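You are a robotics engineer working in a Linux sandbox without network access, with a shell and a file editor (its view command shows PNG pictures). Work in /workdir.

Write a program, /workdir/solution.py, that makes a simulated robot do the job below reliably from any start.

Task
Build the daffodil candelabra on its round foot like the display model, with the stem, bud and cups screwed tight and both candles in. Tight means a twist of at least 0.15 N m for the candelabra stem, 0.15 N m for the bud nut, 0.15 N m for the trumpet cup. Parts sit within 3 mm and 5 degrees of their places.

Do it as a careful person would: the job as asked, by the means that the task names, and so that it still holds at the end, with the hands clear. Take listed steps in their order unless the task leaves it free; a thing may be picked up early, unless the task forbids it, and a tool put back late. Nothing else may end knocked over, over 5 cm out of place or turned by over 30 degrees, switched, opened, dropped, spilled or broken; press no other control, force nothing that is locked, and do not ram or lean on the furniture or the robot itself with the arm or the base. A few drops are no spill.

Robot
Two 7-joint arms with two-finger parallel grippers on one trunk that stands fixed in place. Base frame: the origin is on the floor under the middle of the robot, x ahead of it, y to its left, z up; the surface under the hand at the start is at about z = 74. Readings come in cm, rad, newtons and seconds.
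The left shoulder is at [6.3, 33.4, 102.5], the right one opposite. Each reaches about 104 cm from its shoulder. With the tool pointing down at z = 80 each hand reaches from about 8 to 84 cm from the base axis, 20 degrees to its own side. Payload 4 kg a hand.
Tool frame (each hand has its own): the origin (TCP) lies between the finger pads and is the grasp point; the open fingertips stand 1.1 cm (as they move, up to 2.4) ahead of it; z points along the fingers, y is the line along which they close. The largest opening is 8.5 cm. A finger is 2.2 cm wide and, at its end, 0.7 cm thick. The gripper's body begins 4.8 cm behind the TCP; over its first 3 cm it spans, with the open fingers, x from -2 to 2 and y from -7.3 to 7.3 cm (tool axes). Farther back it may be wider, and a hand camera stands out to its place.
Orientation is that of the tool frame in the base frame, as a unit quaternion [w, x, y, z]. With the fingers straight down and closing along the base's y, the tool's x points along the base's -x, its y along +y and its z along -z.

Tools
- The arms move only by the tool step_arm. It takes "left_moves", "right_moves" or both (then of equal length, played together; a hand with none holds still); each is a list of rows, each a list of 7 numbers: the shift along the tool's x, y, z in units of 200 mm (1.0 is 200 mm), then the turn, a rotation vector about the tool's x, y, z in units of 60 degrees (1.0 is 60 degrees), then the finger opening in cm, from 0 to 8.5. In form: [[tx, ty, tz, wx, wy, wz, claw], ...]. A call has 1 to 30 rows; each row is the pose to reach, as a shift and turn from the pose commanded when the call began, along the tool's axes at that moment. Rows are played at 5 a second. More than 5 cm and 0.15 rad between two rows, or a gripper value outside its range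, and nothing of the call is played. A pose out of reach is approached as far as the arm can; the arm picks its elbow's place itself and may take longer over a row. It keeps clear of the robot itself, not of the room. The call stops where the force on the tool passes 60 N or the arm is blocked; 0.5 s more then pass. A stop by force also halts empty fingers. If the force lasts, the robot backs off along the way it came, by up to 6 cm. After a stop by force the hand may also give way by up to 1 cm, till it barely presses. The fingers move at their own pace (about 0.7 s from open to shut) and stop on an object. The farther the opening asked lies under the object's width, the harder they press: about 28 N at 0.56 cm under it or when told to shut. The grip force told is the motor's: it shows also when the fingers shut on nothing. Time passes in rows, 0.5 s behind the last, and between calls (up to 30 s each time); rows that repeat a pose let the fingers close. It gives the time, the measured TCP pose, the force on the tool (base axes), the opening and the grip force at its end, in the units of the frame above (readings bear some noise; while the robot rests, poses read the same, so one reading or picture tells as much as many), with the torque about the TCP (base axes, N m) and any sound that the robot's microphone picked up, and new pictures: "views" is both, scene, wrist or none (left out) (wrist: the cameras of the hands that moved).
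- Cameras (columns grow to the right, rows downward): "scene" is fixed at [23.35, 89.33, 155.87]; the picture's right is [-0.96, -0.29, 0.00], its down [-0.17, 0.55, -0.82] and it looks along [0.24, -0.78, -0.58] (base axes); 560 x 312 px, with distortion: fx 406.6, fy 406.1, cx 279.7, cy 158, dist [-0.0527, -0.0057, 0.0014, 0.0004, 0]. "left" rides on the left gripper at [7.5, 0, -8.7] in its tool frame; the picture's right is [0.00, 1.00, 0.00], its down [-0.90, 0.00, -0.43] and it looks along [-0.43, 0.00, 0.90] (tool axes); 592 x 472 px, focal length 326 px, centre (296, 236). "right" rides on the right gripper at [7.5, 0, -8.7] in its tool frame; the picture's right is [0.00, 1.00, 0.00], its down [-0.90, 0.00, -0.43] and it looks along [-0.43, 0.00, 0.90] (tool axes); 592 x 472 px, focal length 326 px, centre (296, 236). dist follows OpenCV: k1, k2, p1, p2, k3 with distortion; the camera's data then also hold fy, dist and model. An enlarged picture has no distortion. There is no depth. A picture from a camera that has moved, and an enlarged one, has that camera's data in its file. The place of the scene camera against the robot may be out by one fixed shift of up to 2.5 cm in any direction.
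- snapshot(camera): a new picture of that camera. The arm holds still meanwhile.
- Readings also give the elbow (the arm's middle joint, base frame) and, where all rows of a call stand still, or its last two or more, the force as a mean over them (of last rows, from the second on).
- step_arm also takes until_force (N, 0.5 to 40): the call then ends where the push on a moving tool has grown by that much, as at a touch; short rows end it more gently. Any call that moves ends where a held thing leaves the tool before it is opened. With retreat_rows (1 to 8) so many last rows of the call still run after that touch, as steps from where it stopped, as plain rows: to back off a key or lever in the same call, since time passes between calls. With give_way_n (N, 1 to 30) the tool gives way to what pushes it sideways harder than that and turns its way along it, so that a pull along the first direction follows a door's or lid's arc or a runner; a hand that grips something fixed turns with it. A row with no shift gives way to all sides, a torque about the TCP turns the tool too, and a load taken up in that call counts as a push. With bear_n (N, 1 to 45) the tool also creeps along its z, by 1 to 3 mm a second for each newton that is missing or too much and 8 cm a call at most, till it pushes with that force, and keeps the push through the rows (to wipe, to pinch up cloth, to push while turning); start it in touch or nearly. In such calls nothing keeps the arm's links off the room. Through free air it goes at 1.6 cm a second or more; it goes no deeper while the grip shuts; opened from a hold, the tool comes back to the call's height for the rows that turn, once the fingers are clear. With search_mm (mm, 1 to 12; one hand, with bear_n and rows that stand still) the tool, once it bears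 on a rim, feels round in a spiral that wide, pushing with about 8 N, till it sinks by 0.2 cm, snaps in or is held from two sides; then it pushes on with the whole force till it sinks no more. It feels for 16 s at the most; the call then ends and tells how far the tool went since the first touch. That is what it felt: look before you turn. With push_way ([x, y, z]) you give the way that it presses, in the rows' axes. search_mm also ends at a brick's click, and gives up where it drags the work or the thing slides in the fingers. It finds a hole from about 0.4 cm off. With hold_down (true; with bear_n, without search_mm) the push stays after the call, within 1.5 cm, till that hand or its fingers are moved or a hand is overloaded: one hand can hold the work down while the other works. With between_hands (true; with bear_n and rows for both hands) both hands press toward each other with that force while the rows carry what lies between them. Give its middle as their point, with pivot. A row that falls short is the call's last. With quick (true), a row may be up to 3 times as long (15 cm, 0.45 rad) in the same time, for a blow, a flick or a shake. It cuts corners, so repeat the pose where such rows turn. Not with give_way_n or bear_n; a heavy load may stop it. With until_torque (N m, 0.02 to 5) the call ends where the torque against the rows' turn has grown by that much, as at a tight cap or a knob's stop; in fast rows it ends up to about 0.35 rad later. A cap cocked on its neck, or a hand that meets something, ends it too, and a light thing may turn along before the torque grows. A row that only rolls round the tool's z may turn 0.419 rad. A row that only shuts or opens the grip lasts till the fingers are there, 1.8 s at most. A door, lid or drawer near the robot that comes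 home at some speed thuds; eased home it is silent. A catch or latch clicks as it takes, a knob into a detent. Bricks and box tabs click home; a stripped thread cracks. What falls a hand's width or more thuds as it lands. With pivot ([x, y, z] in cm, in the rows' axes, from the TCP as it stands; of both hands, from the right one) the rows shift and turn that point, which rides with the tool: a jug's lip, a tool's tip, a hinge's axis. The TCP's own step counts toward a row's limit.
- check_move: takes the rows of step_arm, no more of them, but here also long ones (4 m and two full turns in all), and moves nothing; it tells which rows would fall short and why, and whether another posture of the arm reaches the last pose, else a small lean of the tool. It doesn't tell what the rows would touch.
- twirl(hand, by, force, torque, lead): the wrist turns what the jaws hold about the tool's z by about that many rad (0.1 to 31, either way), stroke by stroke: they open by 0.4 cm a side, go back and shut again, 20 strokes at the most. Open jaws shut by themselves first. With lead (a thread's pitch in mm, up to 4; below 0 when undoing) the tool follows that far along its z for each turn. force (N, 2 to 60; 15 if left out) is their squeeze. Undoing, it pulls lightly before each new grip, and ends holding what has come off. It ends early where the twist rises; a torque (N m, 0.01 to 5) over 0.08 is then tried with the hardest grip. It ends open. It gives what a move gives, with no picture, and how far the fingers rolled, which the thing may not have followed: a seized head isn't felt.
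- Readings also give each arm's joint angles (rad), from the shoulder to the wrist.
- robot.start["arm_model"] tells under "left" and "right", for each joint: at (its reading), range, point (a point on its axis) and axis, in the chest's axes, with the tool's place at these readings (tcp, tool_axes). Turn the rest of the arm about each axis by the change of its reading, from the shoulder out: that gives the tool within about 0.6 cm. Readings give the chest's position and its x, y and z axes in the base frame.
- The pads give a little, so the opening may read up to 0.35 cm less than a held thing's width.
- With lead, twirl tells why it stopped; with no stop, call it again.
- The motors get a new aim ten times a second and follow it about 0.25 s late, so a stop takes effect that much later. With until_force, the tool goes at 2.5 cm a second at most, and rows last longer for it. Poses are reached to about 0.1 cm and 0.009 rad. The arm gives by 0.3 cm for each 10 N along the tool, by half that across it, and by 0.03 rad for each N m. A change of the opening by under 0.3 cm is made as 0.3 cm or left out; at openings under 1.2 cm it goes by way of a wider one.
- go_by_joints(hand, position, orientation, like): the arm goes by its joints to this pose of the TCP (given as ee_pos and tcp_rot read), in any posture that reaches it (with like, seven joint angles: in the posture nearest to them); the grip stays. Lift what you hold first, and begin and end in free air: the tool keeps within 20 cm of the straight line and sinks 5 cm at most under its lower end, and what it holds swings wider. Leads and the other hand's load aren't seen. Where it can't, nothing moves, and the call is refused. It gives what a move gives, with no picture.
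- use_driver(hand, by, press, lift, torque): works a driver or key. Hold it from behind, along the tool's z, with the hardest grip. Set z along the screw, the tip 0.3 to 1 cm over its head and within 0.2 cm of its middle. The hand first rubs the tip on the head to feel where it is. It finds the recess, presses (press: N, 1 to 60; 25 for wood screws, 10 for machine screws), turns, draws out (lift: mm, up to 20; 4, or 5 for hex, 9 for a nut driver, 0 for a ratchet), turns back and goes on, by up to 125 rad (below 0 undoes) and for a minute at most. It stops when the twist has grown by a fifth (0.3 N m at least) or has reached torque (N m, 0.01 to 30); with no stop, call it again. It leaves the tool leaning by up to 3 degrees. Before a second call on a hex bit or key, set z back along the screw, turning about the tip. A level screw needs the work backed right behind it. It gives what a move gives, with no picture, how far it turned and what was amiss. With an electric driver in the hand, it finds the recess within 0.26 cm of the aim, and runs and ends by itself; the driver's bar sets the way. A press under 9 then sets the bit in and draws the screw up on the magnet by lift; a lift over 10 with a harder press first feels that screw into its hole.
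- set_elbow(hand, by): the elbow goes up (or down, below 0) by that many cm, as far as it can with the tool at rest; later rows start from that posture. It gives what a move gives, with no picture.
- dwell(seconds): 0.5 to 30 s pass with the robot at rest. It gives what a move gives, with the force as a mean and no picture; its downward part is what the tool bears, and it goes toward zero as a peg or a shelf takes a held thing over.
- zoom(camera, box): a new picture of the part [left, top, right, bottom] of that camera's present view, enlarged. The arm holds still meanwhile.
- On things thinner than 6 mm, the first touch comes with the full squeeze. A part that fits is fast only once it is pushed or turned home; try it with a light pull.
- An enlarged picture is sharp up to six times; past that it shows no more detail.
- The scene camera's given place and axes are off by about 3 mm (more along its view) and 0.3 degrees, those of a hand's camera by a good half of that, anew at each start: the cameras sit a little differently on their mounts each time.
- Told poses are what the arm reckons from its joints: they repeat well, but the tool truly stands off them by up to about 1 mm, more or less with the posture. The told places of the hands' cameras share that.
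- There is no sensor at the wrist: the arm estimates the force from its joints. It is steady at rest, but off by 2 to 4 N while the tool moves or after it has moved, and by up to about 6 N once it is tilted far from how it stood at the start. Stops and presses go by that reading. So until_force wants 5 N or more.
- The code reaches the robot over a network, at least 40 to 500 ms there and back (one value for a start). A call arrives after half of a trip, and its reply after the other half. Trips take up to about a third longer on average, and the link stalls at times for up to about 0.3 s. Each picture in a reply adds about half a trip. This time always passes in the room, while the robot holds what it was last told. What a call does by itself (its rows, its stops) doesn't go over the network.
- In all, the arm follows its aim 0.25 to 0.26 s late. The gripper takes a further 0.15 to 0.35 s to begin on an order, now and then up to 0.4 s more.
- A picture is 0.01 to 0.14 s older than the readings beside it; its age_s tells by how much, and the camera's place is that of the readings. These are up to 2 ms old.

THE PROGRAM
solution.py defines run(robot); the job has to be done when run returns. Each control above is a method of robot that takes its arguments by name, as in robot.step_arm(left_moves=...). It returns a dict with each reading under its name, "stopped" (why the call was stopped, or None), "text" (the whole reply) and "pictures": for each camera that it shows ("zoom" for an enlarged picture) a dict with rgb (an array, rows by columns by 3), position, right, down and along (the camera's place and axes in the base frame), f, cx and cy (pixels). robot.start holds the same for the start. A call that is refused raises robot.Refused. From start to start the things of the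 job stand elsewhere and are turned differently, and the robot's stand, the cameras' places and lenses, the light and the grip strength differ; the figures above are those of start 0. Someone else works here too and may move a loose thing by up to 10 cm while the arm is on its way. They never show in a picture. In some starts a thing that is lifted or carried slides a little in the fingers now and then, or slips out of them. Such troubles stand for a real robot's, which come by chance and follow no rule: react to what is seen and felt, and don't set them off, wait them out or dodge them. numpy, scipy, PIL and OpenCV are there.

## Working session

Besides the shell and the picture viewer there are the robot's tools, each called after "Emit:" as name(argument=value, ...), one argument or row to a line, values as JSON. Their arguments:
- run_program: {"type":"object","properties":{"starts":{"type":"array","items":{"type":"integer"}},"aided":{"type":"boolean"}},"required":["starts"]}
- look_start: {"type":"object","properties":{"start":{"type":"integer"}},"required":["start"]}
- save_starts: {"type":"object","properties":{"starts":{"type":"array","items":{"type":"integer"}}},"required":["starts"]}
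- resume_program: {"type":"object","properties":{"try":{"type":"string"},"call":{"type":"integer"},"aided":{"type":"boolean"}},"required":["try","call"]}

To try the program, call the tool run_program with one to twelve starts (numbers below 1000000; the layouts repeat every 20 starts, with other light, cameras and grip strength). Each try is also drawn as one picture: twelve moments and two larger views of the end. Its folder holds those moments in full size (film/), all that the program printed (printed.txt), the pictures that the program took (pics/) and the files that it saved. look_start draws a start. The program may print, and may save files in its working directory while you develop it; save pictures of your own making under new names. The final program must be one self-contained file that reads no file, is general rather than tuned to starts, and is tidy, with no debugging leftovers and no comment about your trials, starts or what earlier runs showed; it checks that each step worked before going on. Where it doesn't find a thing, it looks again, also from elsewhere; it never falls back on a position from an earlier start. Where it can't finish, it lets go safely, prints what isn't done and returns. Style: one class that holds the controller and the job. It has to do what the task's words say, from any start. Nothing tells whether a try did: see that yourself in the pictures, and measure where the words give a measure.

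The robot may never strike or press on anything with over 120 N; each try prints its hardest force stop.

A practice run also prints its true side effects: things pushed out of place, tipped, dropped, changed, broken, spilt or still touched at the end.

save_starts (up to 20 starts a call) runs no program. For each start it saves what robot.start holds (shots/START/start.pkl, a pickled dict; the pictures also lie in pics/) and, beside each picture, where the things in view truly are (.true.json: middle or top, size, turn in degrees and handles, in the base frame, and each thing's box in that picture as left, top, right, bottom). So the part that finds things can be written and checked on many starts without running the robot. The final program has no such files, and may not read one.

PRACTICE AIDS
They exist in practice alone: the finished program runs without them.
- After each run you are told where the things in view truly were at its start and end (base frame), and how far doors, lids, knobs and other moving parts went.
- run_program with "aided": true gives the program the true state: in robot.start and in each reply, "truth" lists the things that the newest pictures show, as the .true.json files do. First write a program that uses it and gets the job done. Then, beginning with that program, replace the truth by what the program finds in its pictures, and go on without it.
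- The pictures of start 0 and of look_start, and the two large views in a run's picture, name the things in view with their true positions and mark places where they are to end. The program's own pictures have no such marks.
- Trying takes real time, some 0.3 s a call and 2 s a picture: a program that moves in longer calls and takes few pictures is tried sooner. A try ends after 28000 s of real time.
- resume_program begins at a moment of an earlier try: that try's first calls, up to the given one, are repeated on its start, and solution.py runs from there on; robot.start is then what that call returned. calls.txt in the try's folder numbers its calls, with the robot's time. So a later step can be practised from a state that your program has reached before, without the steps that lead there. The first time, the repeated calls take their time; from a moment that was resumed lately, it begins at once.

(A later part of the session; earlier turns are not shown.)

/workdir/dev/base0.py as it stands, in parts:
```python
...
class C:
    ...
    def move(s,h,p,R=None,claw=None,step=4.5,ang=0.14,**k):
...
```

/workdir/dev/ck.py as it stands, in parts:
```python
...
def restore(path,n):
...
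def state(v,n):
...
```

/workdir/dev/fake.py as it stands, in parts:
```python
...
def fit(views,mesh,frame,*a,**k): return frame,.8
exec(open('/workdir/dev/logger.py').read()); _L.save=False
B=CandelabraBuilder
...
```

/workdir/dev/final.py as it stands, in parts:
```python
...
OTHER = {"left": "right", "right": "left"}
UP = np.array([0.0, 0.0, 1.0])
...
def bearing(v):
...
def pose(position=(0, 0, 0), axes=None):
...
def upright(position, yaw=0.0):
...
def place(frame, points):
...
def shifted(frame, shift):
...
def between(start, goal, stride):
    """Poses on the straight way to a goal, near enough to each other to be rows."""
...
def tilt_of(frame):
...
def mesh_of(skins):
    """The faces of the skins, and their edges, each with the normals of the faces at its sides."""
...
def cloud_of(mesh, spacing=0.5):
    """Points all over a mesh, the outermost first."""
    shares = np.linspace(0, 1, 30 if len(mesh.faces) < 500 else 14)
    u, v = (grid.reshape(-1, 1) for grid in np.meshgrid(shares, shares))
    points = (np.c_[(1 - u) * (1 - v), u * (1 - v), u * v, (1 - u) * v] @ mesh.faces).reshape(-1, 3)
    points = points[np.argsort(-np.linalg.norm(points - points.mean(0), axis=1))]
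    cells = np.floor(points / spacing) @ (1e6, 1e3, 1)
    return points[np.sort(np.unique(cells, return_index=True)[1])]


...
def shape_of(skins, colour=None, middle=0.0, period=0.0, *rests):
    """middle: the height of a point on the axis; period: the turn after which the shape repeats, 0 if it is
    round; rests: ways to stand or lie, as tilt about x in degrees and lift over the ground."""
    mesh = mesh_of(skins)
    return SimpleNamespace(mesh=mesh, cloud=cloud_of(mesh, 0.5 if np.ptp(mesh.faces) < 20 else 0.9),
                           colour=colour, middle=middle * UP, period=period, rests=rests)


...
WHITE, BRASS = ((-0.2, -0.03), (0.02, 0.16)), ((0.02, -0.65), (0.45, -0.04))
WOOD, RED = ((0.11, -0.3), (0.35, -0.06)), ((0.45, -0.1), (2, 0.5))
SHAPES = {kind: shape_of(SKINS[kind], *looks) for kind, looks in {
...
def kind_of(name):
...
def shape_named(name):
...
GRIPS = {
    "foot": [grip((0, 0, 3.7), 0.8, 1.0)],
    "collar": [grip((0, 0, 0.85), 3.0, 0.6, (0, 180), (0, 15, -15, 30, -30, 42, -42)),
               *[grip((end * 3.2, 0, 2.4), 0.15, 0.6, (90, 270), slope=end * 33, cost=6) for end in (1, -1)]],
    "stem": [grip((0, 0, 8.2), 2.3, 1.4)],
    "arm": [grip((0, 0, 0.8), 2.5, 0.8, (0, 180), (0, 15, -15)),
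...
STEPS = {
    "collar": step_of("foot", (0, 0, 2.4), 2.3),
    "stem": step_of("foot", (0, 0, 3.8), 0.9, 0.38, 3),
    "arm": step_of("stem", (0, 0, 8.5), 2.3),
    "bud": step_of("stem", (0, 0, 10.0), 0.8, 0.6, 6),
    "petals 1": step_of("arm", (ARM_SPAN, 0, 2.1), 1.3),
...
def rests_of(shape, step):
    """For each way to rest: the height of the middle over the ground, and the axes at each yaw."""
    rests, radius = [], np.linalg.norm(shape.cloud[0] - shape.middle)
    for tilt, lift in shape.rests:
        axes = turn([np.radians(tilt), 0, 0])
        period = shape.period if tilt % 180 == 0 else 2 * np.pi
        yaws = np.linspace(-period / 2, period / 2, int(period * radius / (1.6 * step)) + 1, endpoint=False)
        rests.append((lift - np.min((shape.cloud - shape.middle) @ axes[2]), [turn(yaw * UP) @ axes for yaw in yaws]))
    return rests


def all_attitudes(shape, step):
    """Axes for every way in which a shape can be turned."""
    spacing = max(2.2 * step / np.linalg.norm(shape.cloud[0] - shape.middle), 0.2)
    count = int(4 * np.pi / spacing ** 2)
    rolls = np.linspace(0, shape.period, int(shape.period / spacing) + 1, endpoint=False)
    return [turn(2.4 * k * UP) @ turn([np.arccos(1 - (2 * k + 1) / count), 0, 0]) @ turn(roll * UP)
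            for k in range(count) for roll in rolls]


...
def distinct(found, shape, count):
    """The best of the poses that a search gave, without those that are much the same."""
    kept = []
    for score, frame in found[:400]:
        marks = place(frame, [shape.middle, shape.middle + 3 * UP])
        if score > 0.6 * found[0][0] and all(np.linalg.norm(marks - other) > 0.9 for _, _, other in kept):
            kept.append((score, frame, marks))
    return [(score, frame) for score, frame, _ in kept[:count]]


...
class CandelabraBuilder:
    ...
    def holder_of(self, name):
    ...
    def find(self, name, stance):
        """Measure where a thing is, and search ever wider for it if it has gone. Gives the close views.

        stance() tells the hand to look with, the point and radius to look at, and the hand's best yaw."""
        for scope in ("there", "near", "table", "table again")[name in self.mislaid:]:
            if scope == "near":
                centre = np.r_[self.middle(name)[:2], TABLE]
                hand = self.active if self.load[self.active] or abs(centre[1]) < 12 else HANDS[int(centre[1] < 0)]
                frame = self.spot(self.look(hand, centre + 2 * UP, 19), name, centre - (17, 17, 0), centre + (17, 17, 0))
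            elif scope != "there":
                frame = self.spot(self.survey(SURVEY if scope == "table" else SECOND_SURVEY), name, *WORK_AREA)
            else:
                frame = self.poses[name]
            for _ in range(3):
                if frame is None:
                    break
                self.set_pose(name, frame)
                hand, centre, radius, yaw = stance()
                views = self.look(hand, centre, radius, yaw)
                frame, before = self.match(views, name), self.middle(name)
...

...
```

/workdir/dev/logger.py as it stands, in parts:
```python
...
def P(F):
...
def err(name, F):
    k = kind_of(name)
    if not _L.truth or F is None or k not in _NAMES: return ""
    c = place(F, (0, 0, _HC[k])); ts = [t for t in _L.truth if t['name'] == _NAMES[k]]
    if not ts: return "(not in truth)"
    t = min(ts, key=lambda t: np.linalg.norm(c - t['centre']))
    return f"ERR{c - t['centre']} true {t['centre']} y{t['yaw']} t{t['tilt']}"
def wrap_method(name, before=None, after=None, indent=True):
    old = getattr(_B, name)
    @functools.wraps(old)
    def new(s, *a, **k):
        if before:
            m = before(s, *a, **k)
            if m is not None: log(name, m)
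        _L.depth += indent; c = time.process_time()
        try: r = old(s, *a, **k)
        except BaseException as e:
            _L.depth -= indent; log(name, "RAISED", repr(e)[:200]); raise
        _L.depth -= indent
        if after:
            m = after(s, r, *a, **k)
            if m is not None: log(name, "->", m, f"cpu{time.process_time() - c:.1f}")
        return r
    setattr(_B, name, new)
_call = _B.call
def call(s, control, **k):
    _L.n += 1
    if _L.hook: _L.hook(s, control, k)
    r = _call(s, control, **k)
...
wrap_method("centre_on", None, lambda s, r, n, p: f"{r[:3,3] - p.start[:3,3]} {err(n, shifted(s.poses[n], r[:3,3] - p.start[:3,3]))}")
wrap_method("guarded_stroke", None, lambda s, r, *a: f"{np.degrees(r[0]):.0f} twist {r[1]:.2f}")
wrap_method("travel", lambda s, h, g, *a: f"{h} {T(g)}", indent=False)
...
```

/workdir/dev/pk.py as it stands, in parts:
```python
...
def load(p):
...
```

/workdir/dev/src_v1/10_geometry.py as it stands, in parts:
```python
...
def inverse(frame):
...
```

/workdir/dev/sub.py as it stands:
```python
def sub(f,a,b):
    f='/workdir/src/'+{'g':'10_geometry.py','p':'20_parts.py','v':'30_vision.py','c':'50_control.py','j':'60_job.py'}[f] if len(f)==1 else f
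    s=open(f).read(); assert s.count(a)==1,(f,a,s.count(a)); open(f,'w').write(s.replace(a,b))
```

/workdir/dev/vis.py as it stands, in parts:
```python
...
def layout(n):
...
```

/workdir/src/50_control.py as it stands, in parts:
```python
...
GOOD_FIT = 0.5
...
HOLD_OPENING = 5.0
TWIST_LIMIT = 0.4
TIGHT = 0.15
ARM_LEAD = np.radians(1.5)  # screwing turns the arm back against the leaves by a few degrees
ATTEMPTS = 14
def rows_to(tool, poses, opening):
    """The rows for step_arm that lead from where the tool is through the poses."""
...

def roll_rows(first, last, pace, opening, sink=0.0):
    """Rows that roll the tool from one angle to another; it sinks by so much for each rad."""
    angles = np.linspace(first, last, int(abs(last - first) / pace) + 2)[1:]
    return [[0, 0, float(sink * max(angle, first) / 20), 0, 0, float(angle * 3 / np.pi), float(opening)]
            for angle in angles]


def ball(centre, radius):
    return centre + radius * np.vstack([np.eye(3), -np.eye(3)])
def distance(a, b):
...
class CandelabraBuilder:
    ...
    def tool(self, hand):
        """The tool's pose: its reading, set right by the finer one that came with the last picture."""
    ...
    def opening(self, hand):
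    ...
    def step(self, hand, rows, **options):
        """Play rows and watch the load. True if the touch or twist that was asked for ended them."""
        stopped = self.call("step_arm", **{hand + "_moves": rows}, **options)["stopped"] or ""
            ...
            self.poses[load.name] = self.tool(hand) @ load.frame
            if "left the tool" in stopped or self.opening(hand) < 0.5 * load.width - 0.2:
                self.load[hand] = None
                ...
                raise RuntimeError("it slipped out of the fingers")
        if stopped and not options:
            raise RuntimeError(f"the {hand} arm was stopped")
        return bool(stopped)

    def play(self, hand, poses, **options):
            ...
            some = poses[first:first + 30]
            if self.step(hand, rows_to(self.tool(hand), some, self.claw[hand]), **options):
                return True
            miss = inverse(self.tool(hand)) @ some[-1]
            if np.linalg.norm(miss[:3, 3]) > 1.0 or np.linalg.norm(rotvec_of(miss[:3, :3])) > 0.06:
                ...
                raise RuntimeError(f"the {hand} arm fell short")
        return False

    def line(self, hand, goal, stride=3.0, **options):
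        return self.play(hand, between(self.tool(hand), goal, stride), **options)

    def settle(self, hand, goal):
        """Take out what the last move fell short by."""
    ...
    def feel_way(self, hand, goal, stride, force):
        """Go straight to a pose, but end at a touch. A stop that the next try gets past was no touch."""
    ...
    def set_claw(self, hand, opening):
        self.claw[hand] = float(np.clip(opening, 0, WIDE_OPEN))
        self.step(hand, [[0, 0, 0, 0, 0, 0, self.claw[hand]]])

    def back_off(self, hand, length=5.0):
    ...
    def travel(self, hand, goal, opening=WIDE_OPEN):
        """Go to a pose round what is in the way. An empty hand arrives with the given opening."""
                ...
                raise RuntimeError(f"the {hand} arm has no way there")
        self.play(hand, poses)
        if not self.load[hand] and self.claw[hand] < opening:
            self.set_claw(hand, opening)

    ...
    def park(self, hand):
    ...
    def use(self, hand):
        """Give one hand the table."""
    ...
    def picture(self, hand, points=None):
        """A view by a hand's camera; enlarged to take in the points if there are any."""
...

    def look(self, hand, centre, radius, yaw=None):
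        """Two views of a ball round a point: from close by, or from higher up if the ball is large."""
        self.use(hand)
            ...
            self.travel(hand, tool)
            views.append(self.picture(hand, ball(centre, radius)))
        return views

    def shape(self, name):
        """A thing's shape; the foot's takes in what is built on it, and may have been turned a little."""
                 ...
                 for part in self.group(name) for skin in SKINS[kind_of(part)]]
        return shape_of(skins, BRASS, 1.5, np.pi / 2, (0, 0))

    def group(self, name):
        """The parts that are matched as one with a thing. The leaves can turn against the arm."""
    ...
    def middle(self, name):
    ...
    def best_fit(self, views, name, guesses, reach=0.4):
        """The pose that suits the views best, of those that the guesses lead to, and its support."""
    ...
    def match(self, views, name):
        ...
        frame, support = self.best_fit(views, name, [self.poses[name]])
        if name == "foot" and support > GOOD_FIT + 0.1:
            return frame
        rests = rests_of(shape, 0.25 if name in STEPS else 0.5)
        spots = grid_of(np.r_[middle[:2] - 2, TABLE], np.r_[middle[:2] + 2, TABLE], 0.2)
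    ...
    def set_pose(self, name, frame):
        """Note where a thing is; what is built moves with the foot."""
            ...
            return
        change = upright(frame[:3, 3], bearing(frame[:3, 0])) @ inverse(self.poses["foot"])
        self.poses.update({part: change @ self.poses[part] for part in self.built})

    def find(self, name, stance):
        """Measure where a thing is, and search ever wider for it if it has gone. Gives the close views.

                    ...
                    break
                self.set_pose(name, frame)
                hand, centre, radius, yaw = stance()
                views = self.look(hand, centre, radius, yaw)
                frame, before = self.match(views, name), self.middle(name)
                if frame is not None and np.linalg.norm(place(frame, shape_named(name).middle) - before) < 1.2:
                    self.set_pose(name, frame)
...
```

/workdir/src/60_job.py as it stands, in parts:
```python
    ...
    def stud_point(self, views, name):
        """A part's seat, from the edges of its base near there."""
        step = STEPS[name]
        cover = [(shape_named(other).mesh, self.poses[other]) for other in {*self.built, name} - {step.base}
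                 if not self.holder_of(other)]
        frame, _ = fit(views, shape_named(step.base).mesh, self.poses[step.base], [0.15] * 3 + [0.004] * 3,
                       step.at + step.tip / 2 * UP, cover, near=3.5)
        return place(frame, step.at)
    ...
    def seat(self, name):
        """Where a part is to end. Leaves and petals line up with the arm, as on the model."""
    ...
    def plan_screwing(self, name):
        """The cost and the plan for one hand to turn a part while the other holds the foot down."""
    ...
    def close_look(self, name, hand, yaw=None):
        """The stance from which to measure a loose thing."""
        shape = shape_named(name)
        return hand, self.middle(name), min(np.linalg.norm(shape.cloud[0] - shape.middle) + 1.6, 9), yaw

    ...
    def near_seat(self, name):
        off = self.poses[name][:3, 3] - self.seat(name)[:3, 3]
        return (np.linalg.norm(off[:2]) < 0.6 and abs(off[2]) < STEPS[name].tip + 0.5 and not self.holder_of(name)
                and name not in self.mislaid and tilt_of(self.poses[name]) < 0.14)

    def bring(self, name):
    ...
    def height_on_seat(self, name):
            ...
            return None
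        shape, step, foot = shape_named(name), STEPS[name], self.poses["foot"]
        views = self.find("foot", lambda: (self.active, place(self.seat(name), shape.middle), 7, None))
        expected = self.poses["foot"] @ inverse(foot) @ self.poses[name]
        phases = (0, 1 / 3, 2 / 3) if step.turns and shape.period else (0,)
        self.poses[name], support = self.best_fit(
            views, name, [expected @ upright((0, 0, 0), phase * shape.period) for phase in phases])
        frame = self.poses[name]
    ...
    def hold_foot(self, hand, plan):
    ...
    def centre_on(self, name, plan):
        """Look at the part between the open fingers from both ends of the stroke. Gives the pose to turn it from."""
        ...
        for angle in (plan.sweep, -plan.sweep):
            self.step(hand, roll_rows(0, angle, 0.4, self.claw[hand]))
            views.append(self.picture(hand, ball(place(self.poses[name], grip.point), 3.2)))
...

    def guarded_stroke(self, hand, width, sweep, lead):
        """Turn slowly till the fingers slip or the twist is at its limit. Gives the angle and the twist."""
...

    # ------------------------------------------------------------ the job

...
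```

```bash
cd /workdir && python - <<'E'
exec(open('dev/sub.py').read())
# --- shapes: reach
sub('p','''    mesh = mesh_of(skins)
    return SimpleNamespace(mesh=mesh, cloud=cloud_of(mesh, 0.5 if np.ptp(mesh.faces) < 20 else 0.9),
''','''    mesh = mesh_of(skins)
    cloud = cloud_of(mesh, 0.5 if np.ptp(mesh.faces) < 20 else 0.9)
    return SimpleNamespace(mesh=mesh, cloud=cloud, size=np.linalg.norm(cloud - middle * UP, axis=1).max(),
''')
sub('g','''    """Points all over a mesh, the outermost first."""''','''    """Points all over a mesh, the outermost first."""''')
sub('p','WOOD, RED = ((0.11, -0.3), (0.35, -0.06)), ((0.45, -0.1), (2, 0.5))','WOOD, RED, MIXED = ((0.11, -0.3), (0.35, -0.06)), ((0.45, -0.1), (2, 0.5)), ((-9, -9), (9, 9))')
sub('v','''    rests, radius = [], np.linalg.norm(shape.cloud[0] - shape.middle)
''','''    rests = []
''')
sub('v','int(period * radius / (1.6 * step)) + 1','int(period * shape.size / (1.6 * step)) + 1')
sub('v','2.2 * step / np.linalg.norm(shape.cloud[0] - shape.middle), 0.2)','2.2 * step / shape.size, 0.2)')
sub('v','''    kept = []
    for score, frame in found[:400]:
        marks = place(frame, [shape.middle, shape.middle + 3 * UP])
''','''    kept, length = [], min(shape.size, 8) if shape.period > 1.5 else 0
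    for score, frame in found[:400]:
        marks = place(frame, shape.middle + [(0, 0, 0), (0, 0, 3), (length, 0, 0)])
''')
sub('j','''        shape = shape_named(name)
        return hand, self.middle(name), min(np.linalg.norm(shape.cloud[0] - shape.middle) + 1.6, 9), yaw''','''        return hand, self.middle(name), min(shape_named(name).size + 1.6, 9), yaw''')
sub('c','return shape_of(skins, BRASS, 1.5, np.pi / 2, (0, 0))','return shape_of(skins, MIXED, 1.5, np.pi / 2, (0, 0))')
sub('c','''        if name == "foot" and support > GOOD_FIT + 0.1:
            return frame
''','')
sub('c','''        change = upright(frame[:3, 3], bearing(frame[:3, 0])) @ inverse(self.poses["foot"])
        self.poses.update({part: change @ self.poses[part] for part in self.built})
''','''        change = upright(frame[:3, 3], bearing(frame[:3, 0])) @ inverse(self.poses["foot"])
        self.poses.update({part: change @ self.poses[part] for part in self.poses if part in self.built
                           or part in STEPS and STEPS[part].base in self.built and self.near_seat(part)})
        self.poses["foot"] = pose(frame[:3, 3])
''')
sub('c','''    def look(self, hand, centre, radius, yaw=None):
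        """Two views of a ball round a point: from close by, or from higher up if the ball is large."""''','''    def look(self, hand, centre, radius, yaw=None, overview=False):
        """Views of a ball round a point from two places: close by, or higher up if the ball is large."""''')
sub('c','''            views.append(self.picture(hand, ball(centre, radius)))
        return views''','''            views += [self.picture(hand, ball(centre, radius))] + ([self.picture(hand)] if overview else [])
        return views''')
sub('c','views = self.look(hand, centre, radius, yaw)\n','views = self.look(hand, centre, radius, yaw, overview="arm" in self.group(name)[1:])\n')
sub('c','''                    self.set_pose(name, frame)
                    return views
''','''                    self.set_pose(name, frame)
                    if name == "foot" and "arm" in self.built:
                        self.follow_leaves(views)
                    return views
''')
sub('c','''    def find(self, name, stance):''','''    def follow_leaves(self, views):
        guesses = [self.poses["collar"] @ upright((0, 0, 0), yaw) for yaw in (0, 0.08)]
        frame, support = self.best_fit(views, "collar", guesses)
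        if support > GOOD_FIT:
            self.poses["collar"] = upright(self.poses["collar"][:3, 3], bearing(frame[:3, 0]))

    def find(self, name, stance):''')
# --- motion
sub('c','''def roll_rows(first, last, pace, opening, sink=0.0):
    """Rows that roll the tool from one angle to another; it sinks by so much for each rad."""
    angles = np.linspace(first, last, int(abs(last - first) / pace) + 2)[1:]
    return [[0, 0, float(sink * max(angle, first) / 20), 0, 0, float(angle * 3 / np.pi), float(opening)]
            for angle in angles]


''','')
sub('c','''TWIST_LIMIT = 0.4
TIGHT = 0.15
ARM_LEAD = np.radians(1.5)''','''LOST_TOUCH = "left the tool"  # told of a load, but also of a fingertip that lifts off the foot
TIGHT = 0.15
FIRM = 0.27
ARM_LEAD = np.radians(2.0)''')
sub('c','''        """Play rows and watch the load. True if the touch or twist that was asked for ended them."""''','''        """Play rows and watch the load. Gives the reason if they ended early without harm."""''')
sub('c','if "left the tool" in stopped or','if LOST_TOUCH in stopped or')
sub('c','''        if stopped and not options:
            raise RuntimeError(f"the {hand} arm was stopped")
        return bool(stopped)
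''','''        if stopped and not options and LOST_TOUCH not in stopped:
            raise RuntimeError(f"the {hand} arm was stopped")
        return stopped
''')
sub('c','''            if self.step(hand, rows_to(self.tool(hand), some, self.claw[hand]), **options):
                return True
''','''            stopped = self.step(hand, rows_to(self.tool(hand), some, self.claw[hand]), **options)
            if stopped:
                return stopped
''')
sub('c','''        return False

    def line(self, hand, goal, stride=3.0, **options):
        return self.play(hand, between(self.tool(hand), goal, stride), **options)
''','''        return ""

    @staticmethod
    def carry_on(move):
        """Take a move up again where a lost touch ends it. True if the stop that it asked for came."""
        for _ in range(10):
            stopped = move()
            if LOST_TOUCH not in stopped:
                return bool(stopped)
        raise RuntimeError("a hand keeps catching on something")

    def line(self, hand, goal, stride=3.0, **options):
        return self.carry_on(lambda: self.play(hand, between(self.tool(hand), goal, stride), **options))

    def roll(self, hand, angle, pace=0.4, sink=0.0, **options):
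        """Turn the tool about its own axis while it sinks along it."""
        goal = self.tool(hand) @ upright((0, 0, sink), angle)

        def rest_of_the_way():
            rest = inverse(self.tool(hand)) @ goal
            whole = np.array([0, 0, rest[2, 3] / 20, 0, 0, bearing(rest[:3, 0]) * 3 / np.pi])
            shares = np.linspace(0, 1, int(abs(bearing(rest[:3, 0])) / pace) + 2)[1:]
            return self.step(hand, [[*map(float, share * whole), self.claw[hand]] for share in shares], **options)

        return self.carry_on(rest_of_the_way)
''')
sub('c','''        self.step(hand, [[0, 0, 0, 0, 0, 0, self.claw[hand]]])''','''        self.carry_on(lambda: self.step(hand, [[0] * 6 + [self.claw[hand]]]))''')
sub('c','''        self.play(hand, poses)
        if not self.load''','''        if self.play(hand, poses):
            raise RuntimeError(f"the {hand} hand caught on something")
        if not self.load''')
s=open('src/60_job.py').read()
a=s.index('    def guarded_stroke'); b=s.index('    # ------------------------------------------------------------ the job')
s=s[:a]+'''    def stroke(self, hand, width, angle, lead, gently):
        """Grip, turn, let go and turn back. Gives the angle turned and the twist that was held at its end."""
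        start = self.tool(hand)
        self.set_claw(hand, 0)
        if abs(self.opening(hand) - width) > 0.45:
            raise RuntimeError("it is not between the fingers")
        if not gently:
            self.roll(hand, angle, sink=lead * angle)
        elif self.roll(hand, angle, 0.06, lead * angle, until_torque=0.2):
            self.roll(hand, 0.08, 0.06)
        angle, twist = bearing((inverse(start) @ self.tool(hand))[:3, 0]), self.state[hand + "_torque"][2]
        self.set_claw(hand, width + 0.9)
        twist -= self.state[hand + "_torque"][2]
        self.roll(hand, -angle)
        return angle, twist

    def screw(self, name):
        """Run a part down its thread and tighten it. True if it was felt to be tight.

        It is tight at a firm twist, or where weak fingers keep slipping on it at a twist that will do.
        Less will do for the stem, since the bud's twist goes through the stem's thread too."""
        plan, step, width = self.plan_screwing(name)[1], STEPS[name], GRIPS[kind_of(name)][0].width
        if plan is None:
            raise RuntimeError("there is no room to turn it and hold the foot")
        hand, holder, thread = plan.hand, OTHER[plan.hand], 2 * np.pi * step.turns
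        self.use(hand)
        self.travel(hand, shifted(plan.start, 4.5 * UP), width + 1.6)
        self.feel_way(hand, plan.start, 1.0, 10)
        if distance(self.tool(hand), plan.start) > 0.6:
            raise RuntimeError("the fingers didn't get round it")
        self.hold_foot(holder, plan)
        start, lead, first = self.centre_on(name, plan), step.drop / thread, self.turned.get(name, thread)
        self.settle(hand, start)
        turned, twists, tight = first, [], False
        while not tight and turned < max(thread, first) + 5 * np.pi and len(twists) < 40:
            gently = turned > thread - 1.6
            angle = min(plan.sweep, 1.7 if gently else thread - 1.0 - turned)
            angle, twist = self.stroke(hand, width, angle, lead * (turned < thread), gently)
            self.turned[name] = turned = turned + angle
            twists.append(twist)
            slipping = turned > thread + 4 and np.median(twists[-3:]) >= (0.1 if name == "stem" else TIGHT)
            tight = gently and twist >= FIRM or slipping and len(twists) > 2
            centred = shifted(start, -lead * (min(turned, thread) - min(first, thread)) * UP)
            if not tight and distance(self.tool(hand), centred) > 0.12:
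                self.line(hand, centred)
        self.poses[name] = pose(self.seat(name)[:3, 3], self.poses[name][:3, :3])
        self.line(holder, shifted(self.tool(holder), 1.0 * UP), 1.0)
        self.line(holder, plan.ready, 1.5)
        self.park(holder)
        self.back_off(hand)
        return tight

'''+s[b:]
open('src/60_job.py','w').write(s)
sub('j','self.step(hand, roll_rows(0, angle, 0.4, self.claw[hand]))','self.roll(hand, angle)')
sub('j','''        shape, step, foot = shape_named(name), STEPS[name], self.poses["foot"]
        views = self.find("foot", lambda: (self.active, place(self.seat(name), shape.middle), 7, None))
        expected = self.poses["foot"] @ inverse(foot) @ self.poses[name]
''','''        shape, step = shape_named(name), STEPS[name]
        views = self.find("foot", lambda: (self.active, place(self.seat(name), shape.middle), 7, None))
''')
sub('j','[expected @ upright((0, 0, 0), phase * shape.period) for phase in phases]','[self.poses[name] @ upright((0, 0, 0), phase * shape.period) for phase in phases]')
sub('/workdir/dev/logger.py','wrap_method("guarded_stroke", None, lambda s, r, *a: f"{np.degrees(r[0]):.0f} twist {r[1]:.2f}")','wrap_method("stroke", None, lambda s, r, *a: f"{np.degrees(r[0]):.0f} twist {r[1]:.2f} gentle {a[-1]}")\nwrap_method("follow_leaves", None, lambda s, r, v: "collar " + P(s.poses["collar"]) + " arm " + P(s.poses["arm"]) + " " + err("arm", s.poses["arm"]) + " collar" + err("collar", s.poses["collar"])[-12:])')
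E
grep -n "foot\"\]" src/60_job.py src/50_control.py
```

```text
src/60_job.py:173:        boxes, points, options = hand_boxes(HOLD_OPENING), self.obstacles(["foot"]), []
src/60_job.py:177:            touch = self.poses["foot"][:3, 3] + 3.5 * outward + 0.9 * UP
src/60_job.py:307:        if self.best_fit(views[-1:], "foot", [self.poses["foot"]], 0.2)[1] < GOOD_FIT - 0.2:
src/60_job.py:346:        shape, step, foot = shape_named(name), STEPS[name], self.poses["foot"]
src/60_job.py:348:        expected = self.poses["foot"] @ inverse(foot) @ self.poses[name]
src/60_job.py:442:        self.direction = self.plan_direction(self.poses["foot"])
src/50_control.py:64:        self.built = ["foot"]
src/50_control.py:352:        skins = [place(self.poses[part], skin) - self.poses["foot"][:3, 3]
src/50_control.py:432:        change = upright(frame[:3, 3], bearing(frame[:3, 0])) @ inverse(self.poses["foot"])Traceback (most recent call last):
  File "<stdin>", line 9, in <module>
  File "<string>", line 3, in sub
AssertionError: ('/workdir/src/10_geometry.py', '    """Points all over a mesh, the outermost first."""', 0)
```

```bash
cd /workdir && cat > /tmp/ed.py <<'E'
exec(open('/workdir/dev/sub.py').read())
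sub('p','''    """Points all over a mesh, the outermost first."""''','''    """Points all over a mesh."""''')
sub('p','WOOD, RED = ((0.11, -0.3), (0.35, -0.06)), ((0.45, -0.1), (2, 0.5))','WOOD, RED, MIXED = ((0.11, -0.3), (0.35, -0.06)), ((0.45, -0.1), (2, 0.5)), ((-9, -9), (9, 9))')
sub('v','''    rests, radius = [], np.linalg.norm(shape.cloud[0] - shape.middle)
''','''    rests = []
''')
sub('v','int(period * radius / (1.6 * step)) + 1','int(period * shape.size / (1.6 * step)) + 1')
sub('v','2.2 * step / np.linalg.norm(shape.cloud[0] - shape.middle), 0.2)','2.2 * step / shape.size, 0.2)')
sub('v','''    kept = []
    for score, frame in found[:400]:
        marks = place(frame, [shape.middle, shape.middle + 3 * UP])
''','''    kept, length = [], min(shape.size, 8) if shape.period > 1.5 else 0
    for score, frame in found[:400]:
        marks = place(frame, shape.middle + [(0, 0, 0), (0, 0, 3), (length, 0, 0)])
''')
sub('j','''        shape = shape_named(name)
        return hand, self.middle(name), min(np.linalg.norm(shape.cloud[0] - shape.middle) + 1.6, 9), yaw''','''        return hand, self.middle(name), min(shape_named(name).size + 1.6, 9), yaw''')
sub('c','return shape_of(skins, BRASS, 1.5, np.pi / 2, (0, 0))','return shape_of(skins, MIXED, 1.5, np.pi / 2, (0, 0))')
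sub('c','''        if name == "foot" and support > GOOD_FIT + 0.1:
            return frame
''','')
sub('c','''        self.poses.update({part: change @ self.poses[part] for part in self.built})
''','''        carried = [part for part in STEPS if part in self.built or self.near_seat(part)]
        self.poses.update({part: change @ self.poses[part] for part in carried}, foot=pose(frame[:3, 3]))
''')
sub('j','''        off = self.poses[name][:3, 3] - self.seat(name)[:3, 3]
        return (np.linalg.norm(off[:2]) < 0.6 and abs(off[2]) < STEPS[name].tip + 0.5 and not self.holder_of(name)
                and name not in self.mislaid and tilt_of(self.poses[name]) < 0.14)
''','''        step = STEPS[name]
        off = self.poses[name][:3, 3] - place(self.poses[step.base], step.at)
        return (step.base in self.built and name not in self.mislaid and not self.holder_of(name)
                and np.linalg.norm(off[:2]) < 0.6 and abs(off[2]) < step.tip + 0.5 and tilt_of(self.poses[name]) < 0.14)
''')
sub('c','''    def look(self, hand, centre, radius, yaw=None):
        """Two views of a ball round a point: from close by, or from higher up if the ball is large."""''','''    def look(self, hand, centre, radius, yaw=None, overview=False):
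        """Views of a ball round a point from two places: close by, or higher up if the ball is large."""''')
sub('c','''            views.append(self.picture(hand, ball(centre, radius)))
        return views''','''            views += [self.picture(hand, ball(centre, radius))] + ([self.picture(hand)] if overview else [])
        return views''')
sub('c','views = self.look(hand, centre, radius, yaw)\n','views = self.look(hand, centre, radius, yaw, overview=with_arm)\n')
sub('c','''        for scope in ("there", "near",''','''        with_arm = name == "foot" and "arm" in self.built
        for scope in ("there", "near",''')
sub('c','''                    self.set_pose(name, frame)
                    return views
''','''                    self.set_pose(name, frame)
                    if with_arm:
                        self.follow_leaves(views)
                    return views
''')
sub('c','''    def find(self, name, stance):''','''    def follow_leaves(self, views):
        guesses = [self.poses["collar"] @ upright((0, 0, 0), yaw) for yaw in (0, 0.08)]
        frame, support = self.best_fit(views, "collar", guesses)
        if support > GOOD_FIT:
            self.poses["collar"] = upright(self.poses["collar"][:3, 3], bearing(frame[:3, 0]))

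    def find(self, name, stance):''')
# --- motion
sub('c','''def roll_rows(first, last, pace, opening, sink=0.0):
    """Rows that roll the tool from one angle to another; it sinks by so much for each rad."""
    angles = np.linspace(first, last, int(abs(last - first) / pace) + 2)[1:]
    return [[0, 0, float(sink * max(angle, first) / 20), 0, 0, float(angle * 3 / np.pi), float(opening)]
            for angle in angles]


''','')
sub('c','''TWIST_LIMIT = 0.4
TIGHT = 0.15
ARM_LEAD = np.radians(1.5)''','''LOST_TOUCH = "left the tool"  # told of a load, but also of a fingertip that lifts off the foot
TIGHT = 0.15
FIRM = 0.27
ARM_LEAD = np.radians(2.0)''')
sub('c','''        """Play rows and watch the load. True if the touch or twist that was asked for ended them."""''','''        """Play rows and watch the load. Gives the reason if they ended early without harm."""''')
sub('c','if "left the tool" in stopped or','if LOST_TOUCH in stopped or')
sub('c','''        if stopped and not options:
            raise RuntimeError(f"the {hand} arm was stopped")
        return bool(stopped)
''','''        if stopped and not options and LOST_TOUCH not in stopped:
            raise RuntimeError(f"the {hand} arm was stopped")
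        return stopped
''')
sub('c','''            if self.step(hand, rows_to(self.tool(hand), some, self.claw[hand]), **options):
                return True
''','''            stopped = self.step(hand, rows_to(self.tool(hand), some, self.claw[hand]), **options)
            if stopped:
                return stopped
''')
sub('c','''        return False

    def line(self, hand, goal, stride=3.0, **options):
        return self.play(hand, between(self.tool(hand), goal, stride), **options)
''','''        return ""

    @staticmethod
    def carry_on(move):
        """Take a move up again where a lost touch ends it. True if the stop that it asked for came."""
        for _ in range(10):
            stopped = move()
            if LOST_TOUCH not in stopped:
                return bool(stopped)
        raise RuntimeError("a hand keeps catching on something")

    def line(self, hand, goal, stride=3.0, **options):
        return self.carry_on(lambda: self.play(hand, between(self.tool(hand), goal, stride), **options))

    def roll(self, hand, angle, pace=0.4, sink=0.0, **options):
        """Turn the tool about its own axis while it sinks along it."""
        goal = self.tool(hand) @ upright((0, 0, sink), angle)

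        def rest_of_the_way():
            rest = inverse(self.tool(hand)) @ goal
            whole = np.array([0, 0, rest[2, 3] / 20, 0, 0, bearing(rest[:3, 0]) * 3 / np.pi])
            shares = np.linspace(0, 1, int(abs(bearing(rest[:3, 0])) / pace) + 2)[1:]
            return self.step(hand, [[*map(float, share * whole), self.claw[hand]] for share in shares], **options)

        return self.carry_on(rest_of_the_way)
''')
sub('c','''        self.step(hand, [[0, 0, 0, 0, 0, 0, self.claw[hand]]])''','''        self.carry_on(lambda: self.step(hand, [[0] * 6 + [self.claw[hand]]]))''')
sub('c','''        self.play(hand, poses)
        if not self.load''','''        if self.play(hand, poses):
            raise RuntimeError(f"the {hand} hand caught on something")
        if not self.load''')
s=open('src/60_job.py').read()
a=s.index('    def guarded_stroke'); b=s.index('    # ------------------------------------------------------------ the job')
s=s[:a]+'''    def stroke(self, hand, width, angle, lead, gently):
        """Grip, turn, let go and turn back. Gives the angle turned and the twist that was held at its end."""
        start = self.tool(hand)
        self.set_claw(hand, 0)
        if abs(self.opening(hand) - width) > 0.45:
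            raise RuntimeError("it is not between the fingers")
        if not gently:
            self.roll(hand, angle, sink=lead * angle)
        elif self.roll(hand, angle, 0.06, lead * angle, until_torque=0.2):
            self.roll(hand, 0.08, 0.06)
        angle, twist = bearing((inverse(start) @ self.tool(hand))[:3, 0]), self.state[hand + "_torque"][2]
        self.set_claw(hand, width + 0.9)
        twist -= self.state[hand + "_torque"][2]
        self.roll(hand, -angle)
        return angle, twist

    def screw(self, name):
        """Run a part down its thread and tighten it. True if it was felt to be tight.

        It is tight at a firm twist, or where weak fingers keep slipping on it at a twist that will do.
        Less will do for the stem, since the bud's twist goes through the stem's thread too."""
        plan, step, width = self.plan_screwing(name)[1], STEPS[name], GRIPS[kind_of(name)][0].width
        if plan is None:
            raise RuntimeError("there is no room to turn it and hold the foot")
        hand, holder, thread = plan.hand, OTHER[plan.hand], 2 * np.pi * step.turns
        self.use(hand)
        self.travel(hand, shifted(plan.start, 4.5 * UP), width + 1.6)
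        self.feel_way(hand, plan.start, 1.0, 10)
        if distance(self.tool(hand), plan.start) > 0.6:
            raise RuntimeError("the fingers didn't get round it")
        self.hold_foot(holder, plan)
        start, lead, first = self.centre_on(name, plan), step.drop / thread, self.turned.get(name, thread)
        self.settle(hand, start)
        turned, twists, tight = first, [], False
        while not tight and turned < max(thread, first) + 5 * np.pi and len(twists) < 40:
            gently = turned > thread - 1.6
            angle = min(plan.sweep, 1.7 if gently else thread - 1.0 - turned)
            angle, twist = self.stroke(hand, width, angle, lead * (turned < thread), gently)
            self.turned[name] = turned = turned + angle
            twists.append(twist)
            slipping = turned > thread + 4 and np.median(twists[-3:]) >= (0.1 if name == "stem" else TIGHT)
            tight = gently and twist >= FIRM or slipping and len(twists) > 2
            centred = shifted(start, -lead * (min(turned, thread) - min(first, thread)) * UP)
            if not tight and distance(self.tool(hand), centred) > 0.12:
                self.line(hand, centred)
        self.poses[name] = pose(self.seat(name)[:3, 3], self.poses[name][:3, :3])
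        self.line(holder, shifted(self.tool(holder), 1.0 * UP), 1.0)
        self.line(holder, plan.ready, 1.5)
        self.park(holder)
        self.back_off(hand)
        return tight

'''+s[b:]
open('src/60_job.py','w').write(s)
sub('j','self.step(hand, roll_rows(0, angle, 0.4, self.claw[hand]))','self.roll(hand, angle)')
sub('j','''        shape, step, foot = shape_named(name), STEPS[name], self.poses["foot"]
        views = self.find("foot", lambda: (self.active, place(self.seat(name), shape.middle), 7, None))
        expected = self.poses["foot"] @ inverse(foot) @ self.poses[name]
''','''        shape, step = shape_named(name), STEPS[name]
        views = self.find("foot", lambda: (self.active, place(self.seat(name), shape.middle), 7, None))
''')
sub('j','[expected @ upright((0, 0, 0), phase * shape.period) for phase in phases]','[self.poses[name] @ upright((0, 0, 0), phase * shape.period) for phase in phases]')
sub('/workdir/dev/logger.py','wrap_method("guarded_stroke", None, lambda s, r, *a: f"{np.degrees(r[0]):.0f} twist {r[1]:.2f}")','wrap_method("stroke", None, lambda s, r, *a: f"{np.degrees(r[0]):.0f} twist {r[1]:.2f} gentle {a[-1]}")\nwrap_method("follow_leaves", None, lambda s, r, v: "collar " + P(s.poses["collar"])[-10:] + " arm " + P(s.poses["arm"])[-10:] + " true arm" + err("arm", s.poses["arm"])[-12:] + " collar" + err("collar", s.poses["collar"])[-12:])')
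E
python /tmp/ed.py; export OMP_NUM_THREADS=1; python - <<'E'
exec(open('/workdir/dev/ck.py').read())
for n,name in((6,'bud'),(17,'bud'),(13,'cup 1'),(10,'cup 2')):
    ck=sorted(glob.glob(f'/tmp/fk{n}/ck*'))[-1]; b=restore(ck,n); r,TR=layout(n+20)
    print('==',n,name,P(b.poses[name]),b.middle(name),[(t['centre'],t['tilt']) for t in TR[kind_of(name)]],'seat',P(b.seat(name)))
    for k,v in b.poses.items():
        if np.linalg.norm(v[:2,3]-b.poses[name][:2,3])<20: print('   ',k,P(v))
E
grep -E "plan_fetch|release" /tmp/fk10/log.txt | tail -12 | cut -c1-140
```

```text
== 6 bud [ 60.964 -25.225  75.8  ] y143 t106.6 [ 62.111 -23.689  75.229] [([62.4, -23.7, 75.2], 106)] seat [29.653 -6.694 87.844] y-60 t0.0
    candle block [ 52.089 -20.892  73.991] y96 t0.0
    candle 1 [ 51.831 -17.609  74.604] y0 t0.6
    candle 2 [ 52.467 -24.257  74.595] y-0 t0.5
    cup 1 [ 46.421 -32.889  75.373] y2 t1.4
    bud [ 60.964 -25.225  75.8  ] y143 t106.6
== 17 bud [61.465 -3.635 75.196] y14 t86.7 [61.954 -5.571 75.312] [([60.7, -5.2, 75.2], 106)] seat [49.548 -7.392 87.829] y60 t0.0
    riser [75.42   3.172 73.903] y72 t0.0
    model [75.42   3.172 73.903] y72 t0.0
    candle block [ 60.296 -21.499  74.013] y91 t0.0
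    foot [49.548 -7.392 74.029] y0 t0.0
    arm [49.548 -7.392 86.329] y-179 t0.0
    stem [49.548 -7.392 77.829] y60 t0.0
    collar [49.548 -7.392 76.429] y-0 t0.0
    candle 2 [ 60.197 -18.208  74.663] y-0 t0.6
    cup 2 [ 67.201 -19.704  73.996] y9 t1.4
    bud [61.465 -3.635 75.196] y14 t86.7
== 13 cup 1 [50.443 -2.463 77.841] y21 t178.9 [50.467 -2.432 75.841] [([50.1, -2.3, 75.9], 0), ([54.7, -9.8, 75.9], 0)] seat [40.682  3.687 88.85 ] y31 t0.0
    foot [33.861 -0.493 74.05 ] y0 t0.0
    arm [33.861 -0.493 86.35 ] y31 t0.0
    stem [33.861 -0.493 77.85 ] y-20 t0.0
    collar [33.861 -0.493 76.45 ] y-150 t0.0
    petals 1 [40.682  3.687 88.45 ] y31 t0.0
    candle 1 [ 57.117 -20.772  74.645] y0 t0.6
    cup 1 [50.443 -2.463 77.841] y21 t178.9
    cup 2 [54.749 -9.711 74.012] y11 t1.3
    bud [33.861 -0.493 87.85 ] y-160 t0.0
== 10 cup 2 [46.    10.    75.255] y-50 t80.0 [44.491  8.734 75.603] [([53.0, -6.9, 75.4], 85), ([69.0, -2.4, 75.9], 0)] seat [57.832  1.022 88.826] y-179 t0.0
    foot [49.835  0.813 74.026] y0 t0.0
    arm [49.835  0.813 86.326] y-179 t0.0
    stem [49.835  0.813 77.826] y-40 t0.0
    collar [49.835  0.813 76.426] y0 t0.0
    petals 1 [41.837  0.604 88.426] y1 t0.0
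    petals 2 [57.832  1.022 88.426] y1 t0.0
    cup 1 [41.837  0.604 88.826] y21 t0.0
    cup 2 [46.    10.    75.255] y-50 t80.0
    bud [49.835  0.813 87.826] y0 t0.0
 818.0 #667   plan_fetch -> left [43.89  8.23 77.49] y-140 l10 for_seat False cpu2.4
 823.3 #674  plan_fetch -> left [43.89  8.23 77.49] y-140 l10 for_seat False cpu2.3
 834.2 #685   release [46.   10.   75.06] y-50 t80.0 off [ 0.  -0.  -0.2]
 836.6 #687   plan_fetch -> left [43.89  8.23 77.49] y-140 l10 for_seat False cpu2.1
 841.9 #694  plan_fetch -> left [43.89  8.23 77.49] y-140 l10 for_seat False cpu2.1
 852.8 #705   release [46.   10.   75.06] y-50 t80.0 off [ 0.  -0.  -0.2]
 855.2 #707   plan_fetch -> left [43.89  8.23 77.49] y-140 l10 for_seat False cpu2.4
 860.5 #714  plan_fetch -> left [43.89  8.23 77.49] y-140 l10 for_seat False cpu1.9
 871.4 #725   release [46.   10.   75.06] y-50 t80.0 off [ 0.  -0.  -0.2]
 873.8 #727   plan_fetch -> left [43.89  8.23 77.49] y-140 l10 for_seat False cpu1.9
 879.1 #734  plan_fetch -> left [43.89  8.23 77.49] y-140 l10 for_seat False cpu2.0
 890.0 #745   release [46.   10.   75.06] y-50 t80.0 off [ 0.  -0.  -0.2]
```

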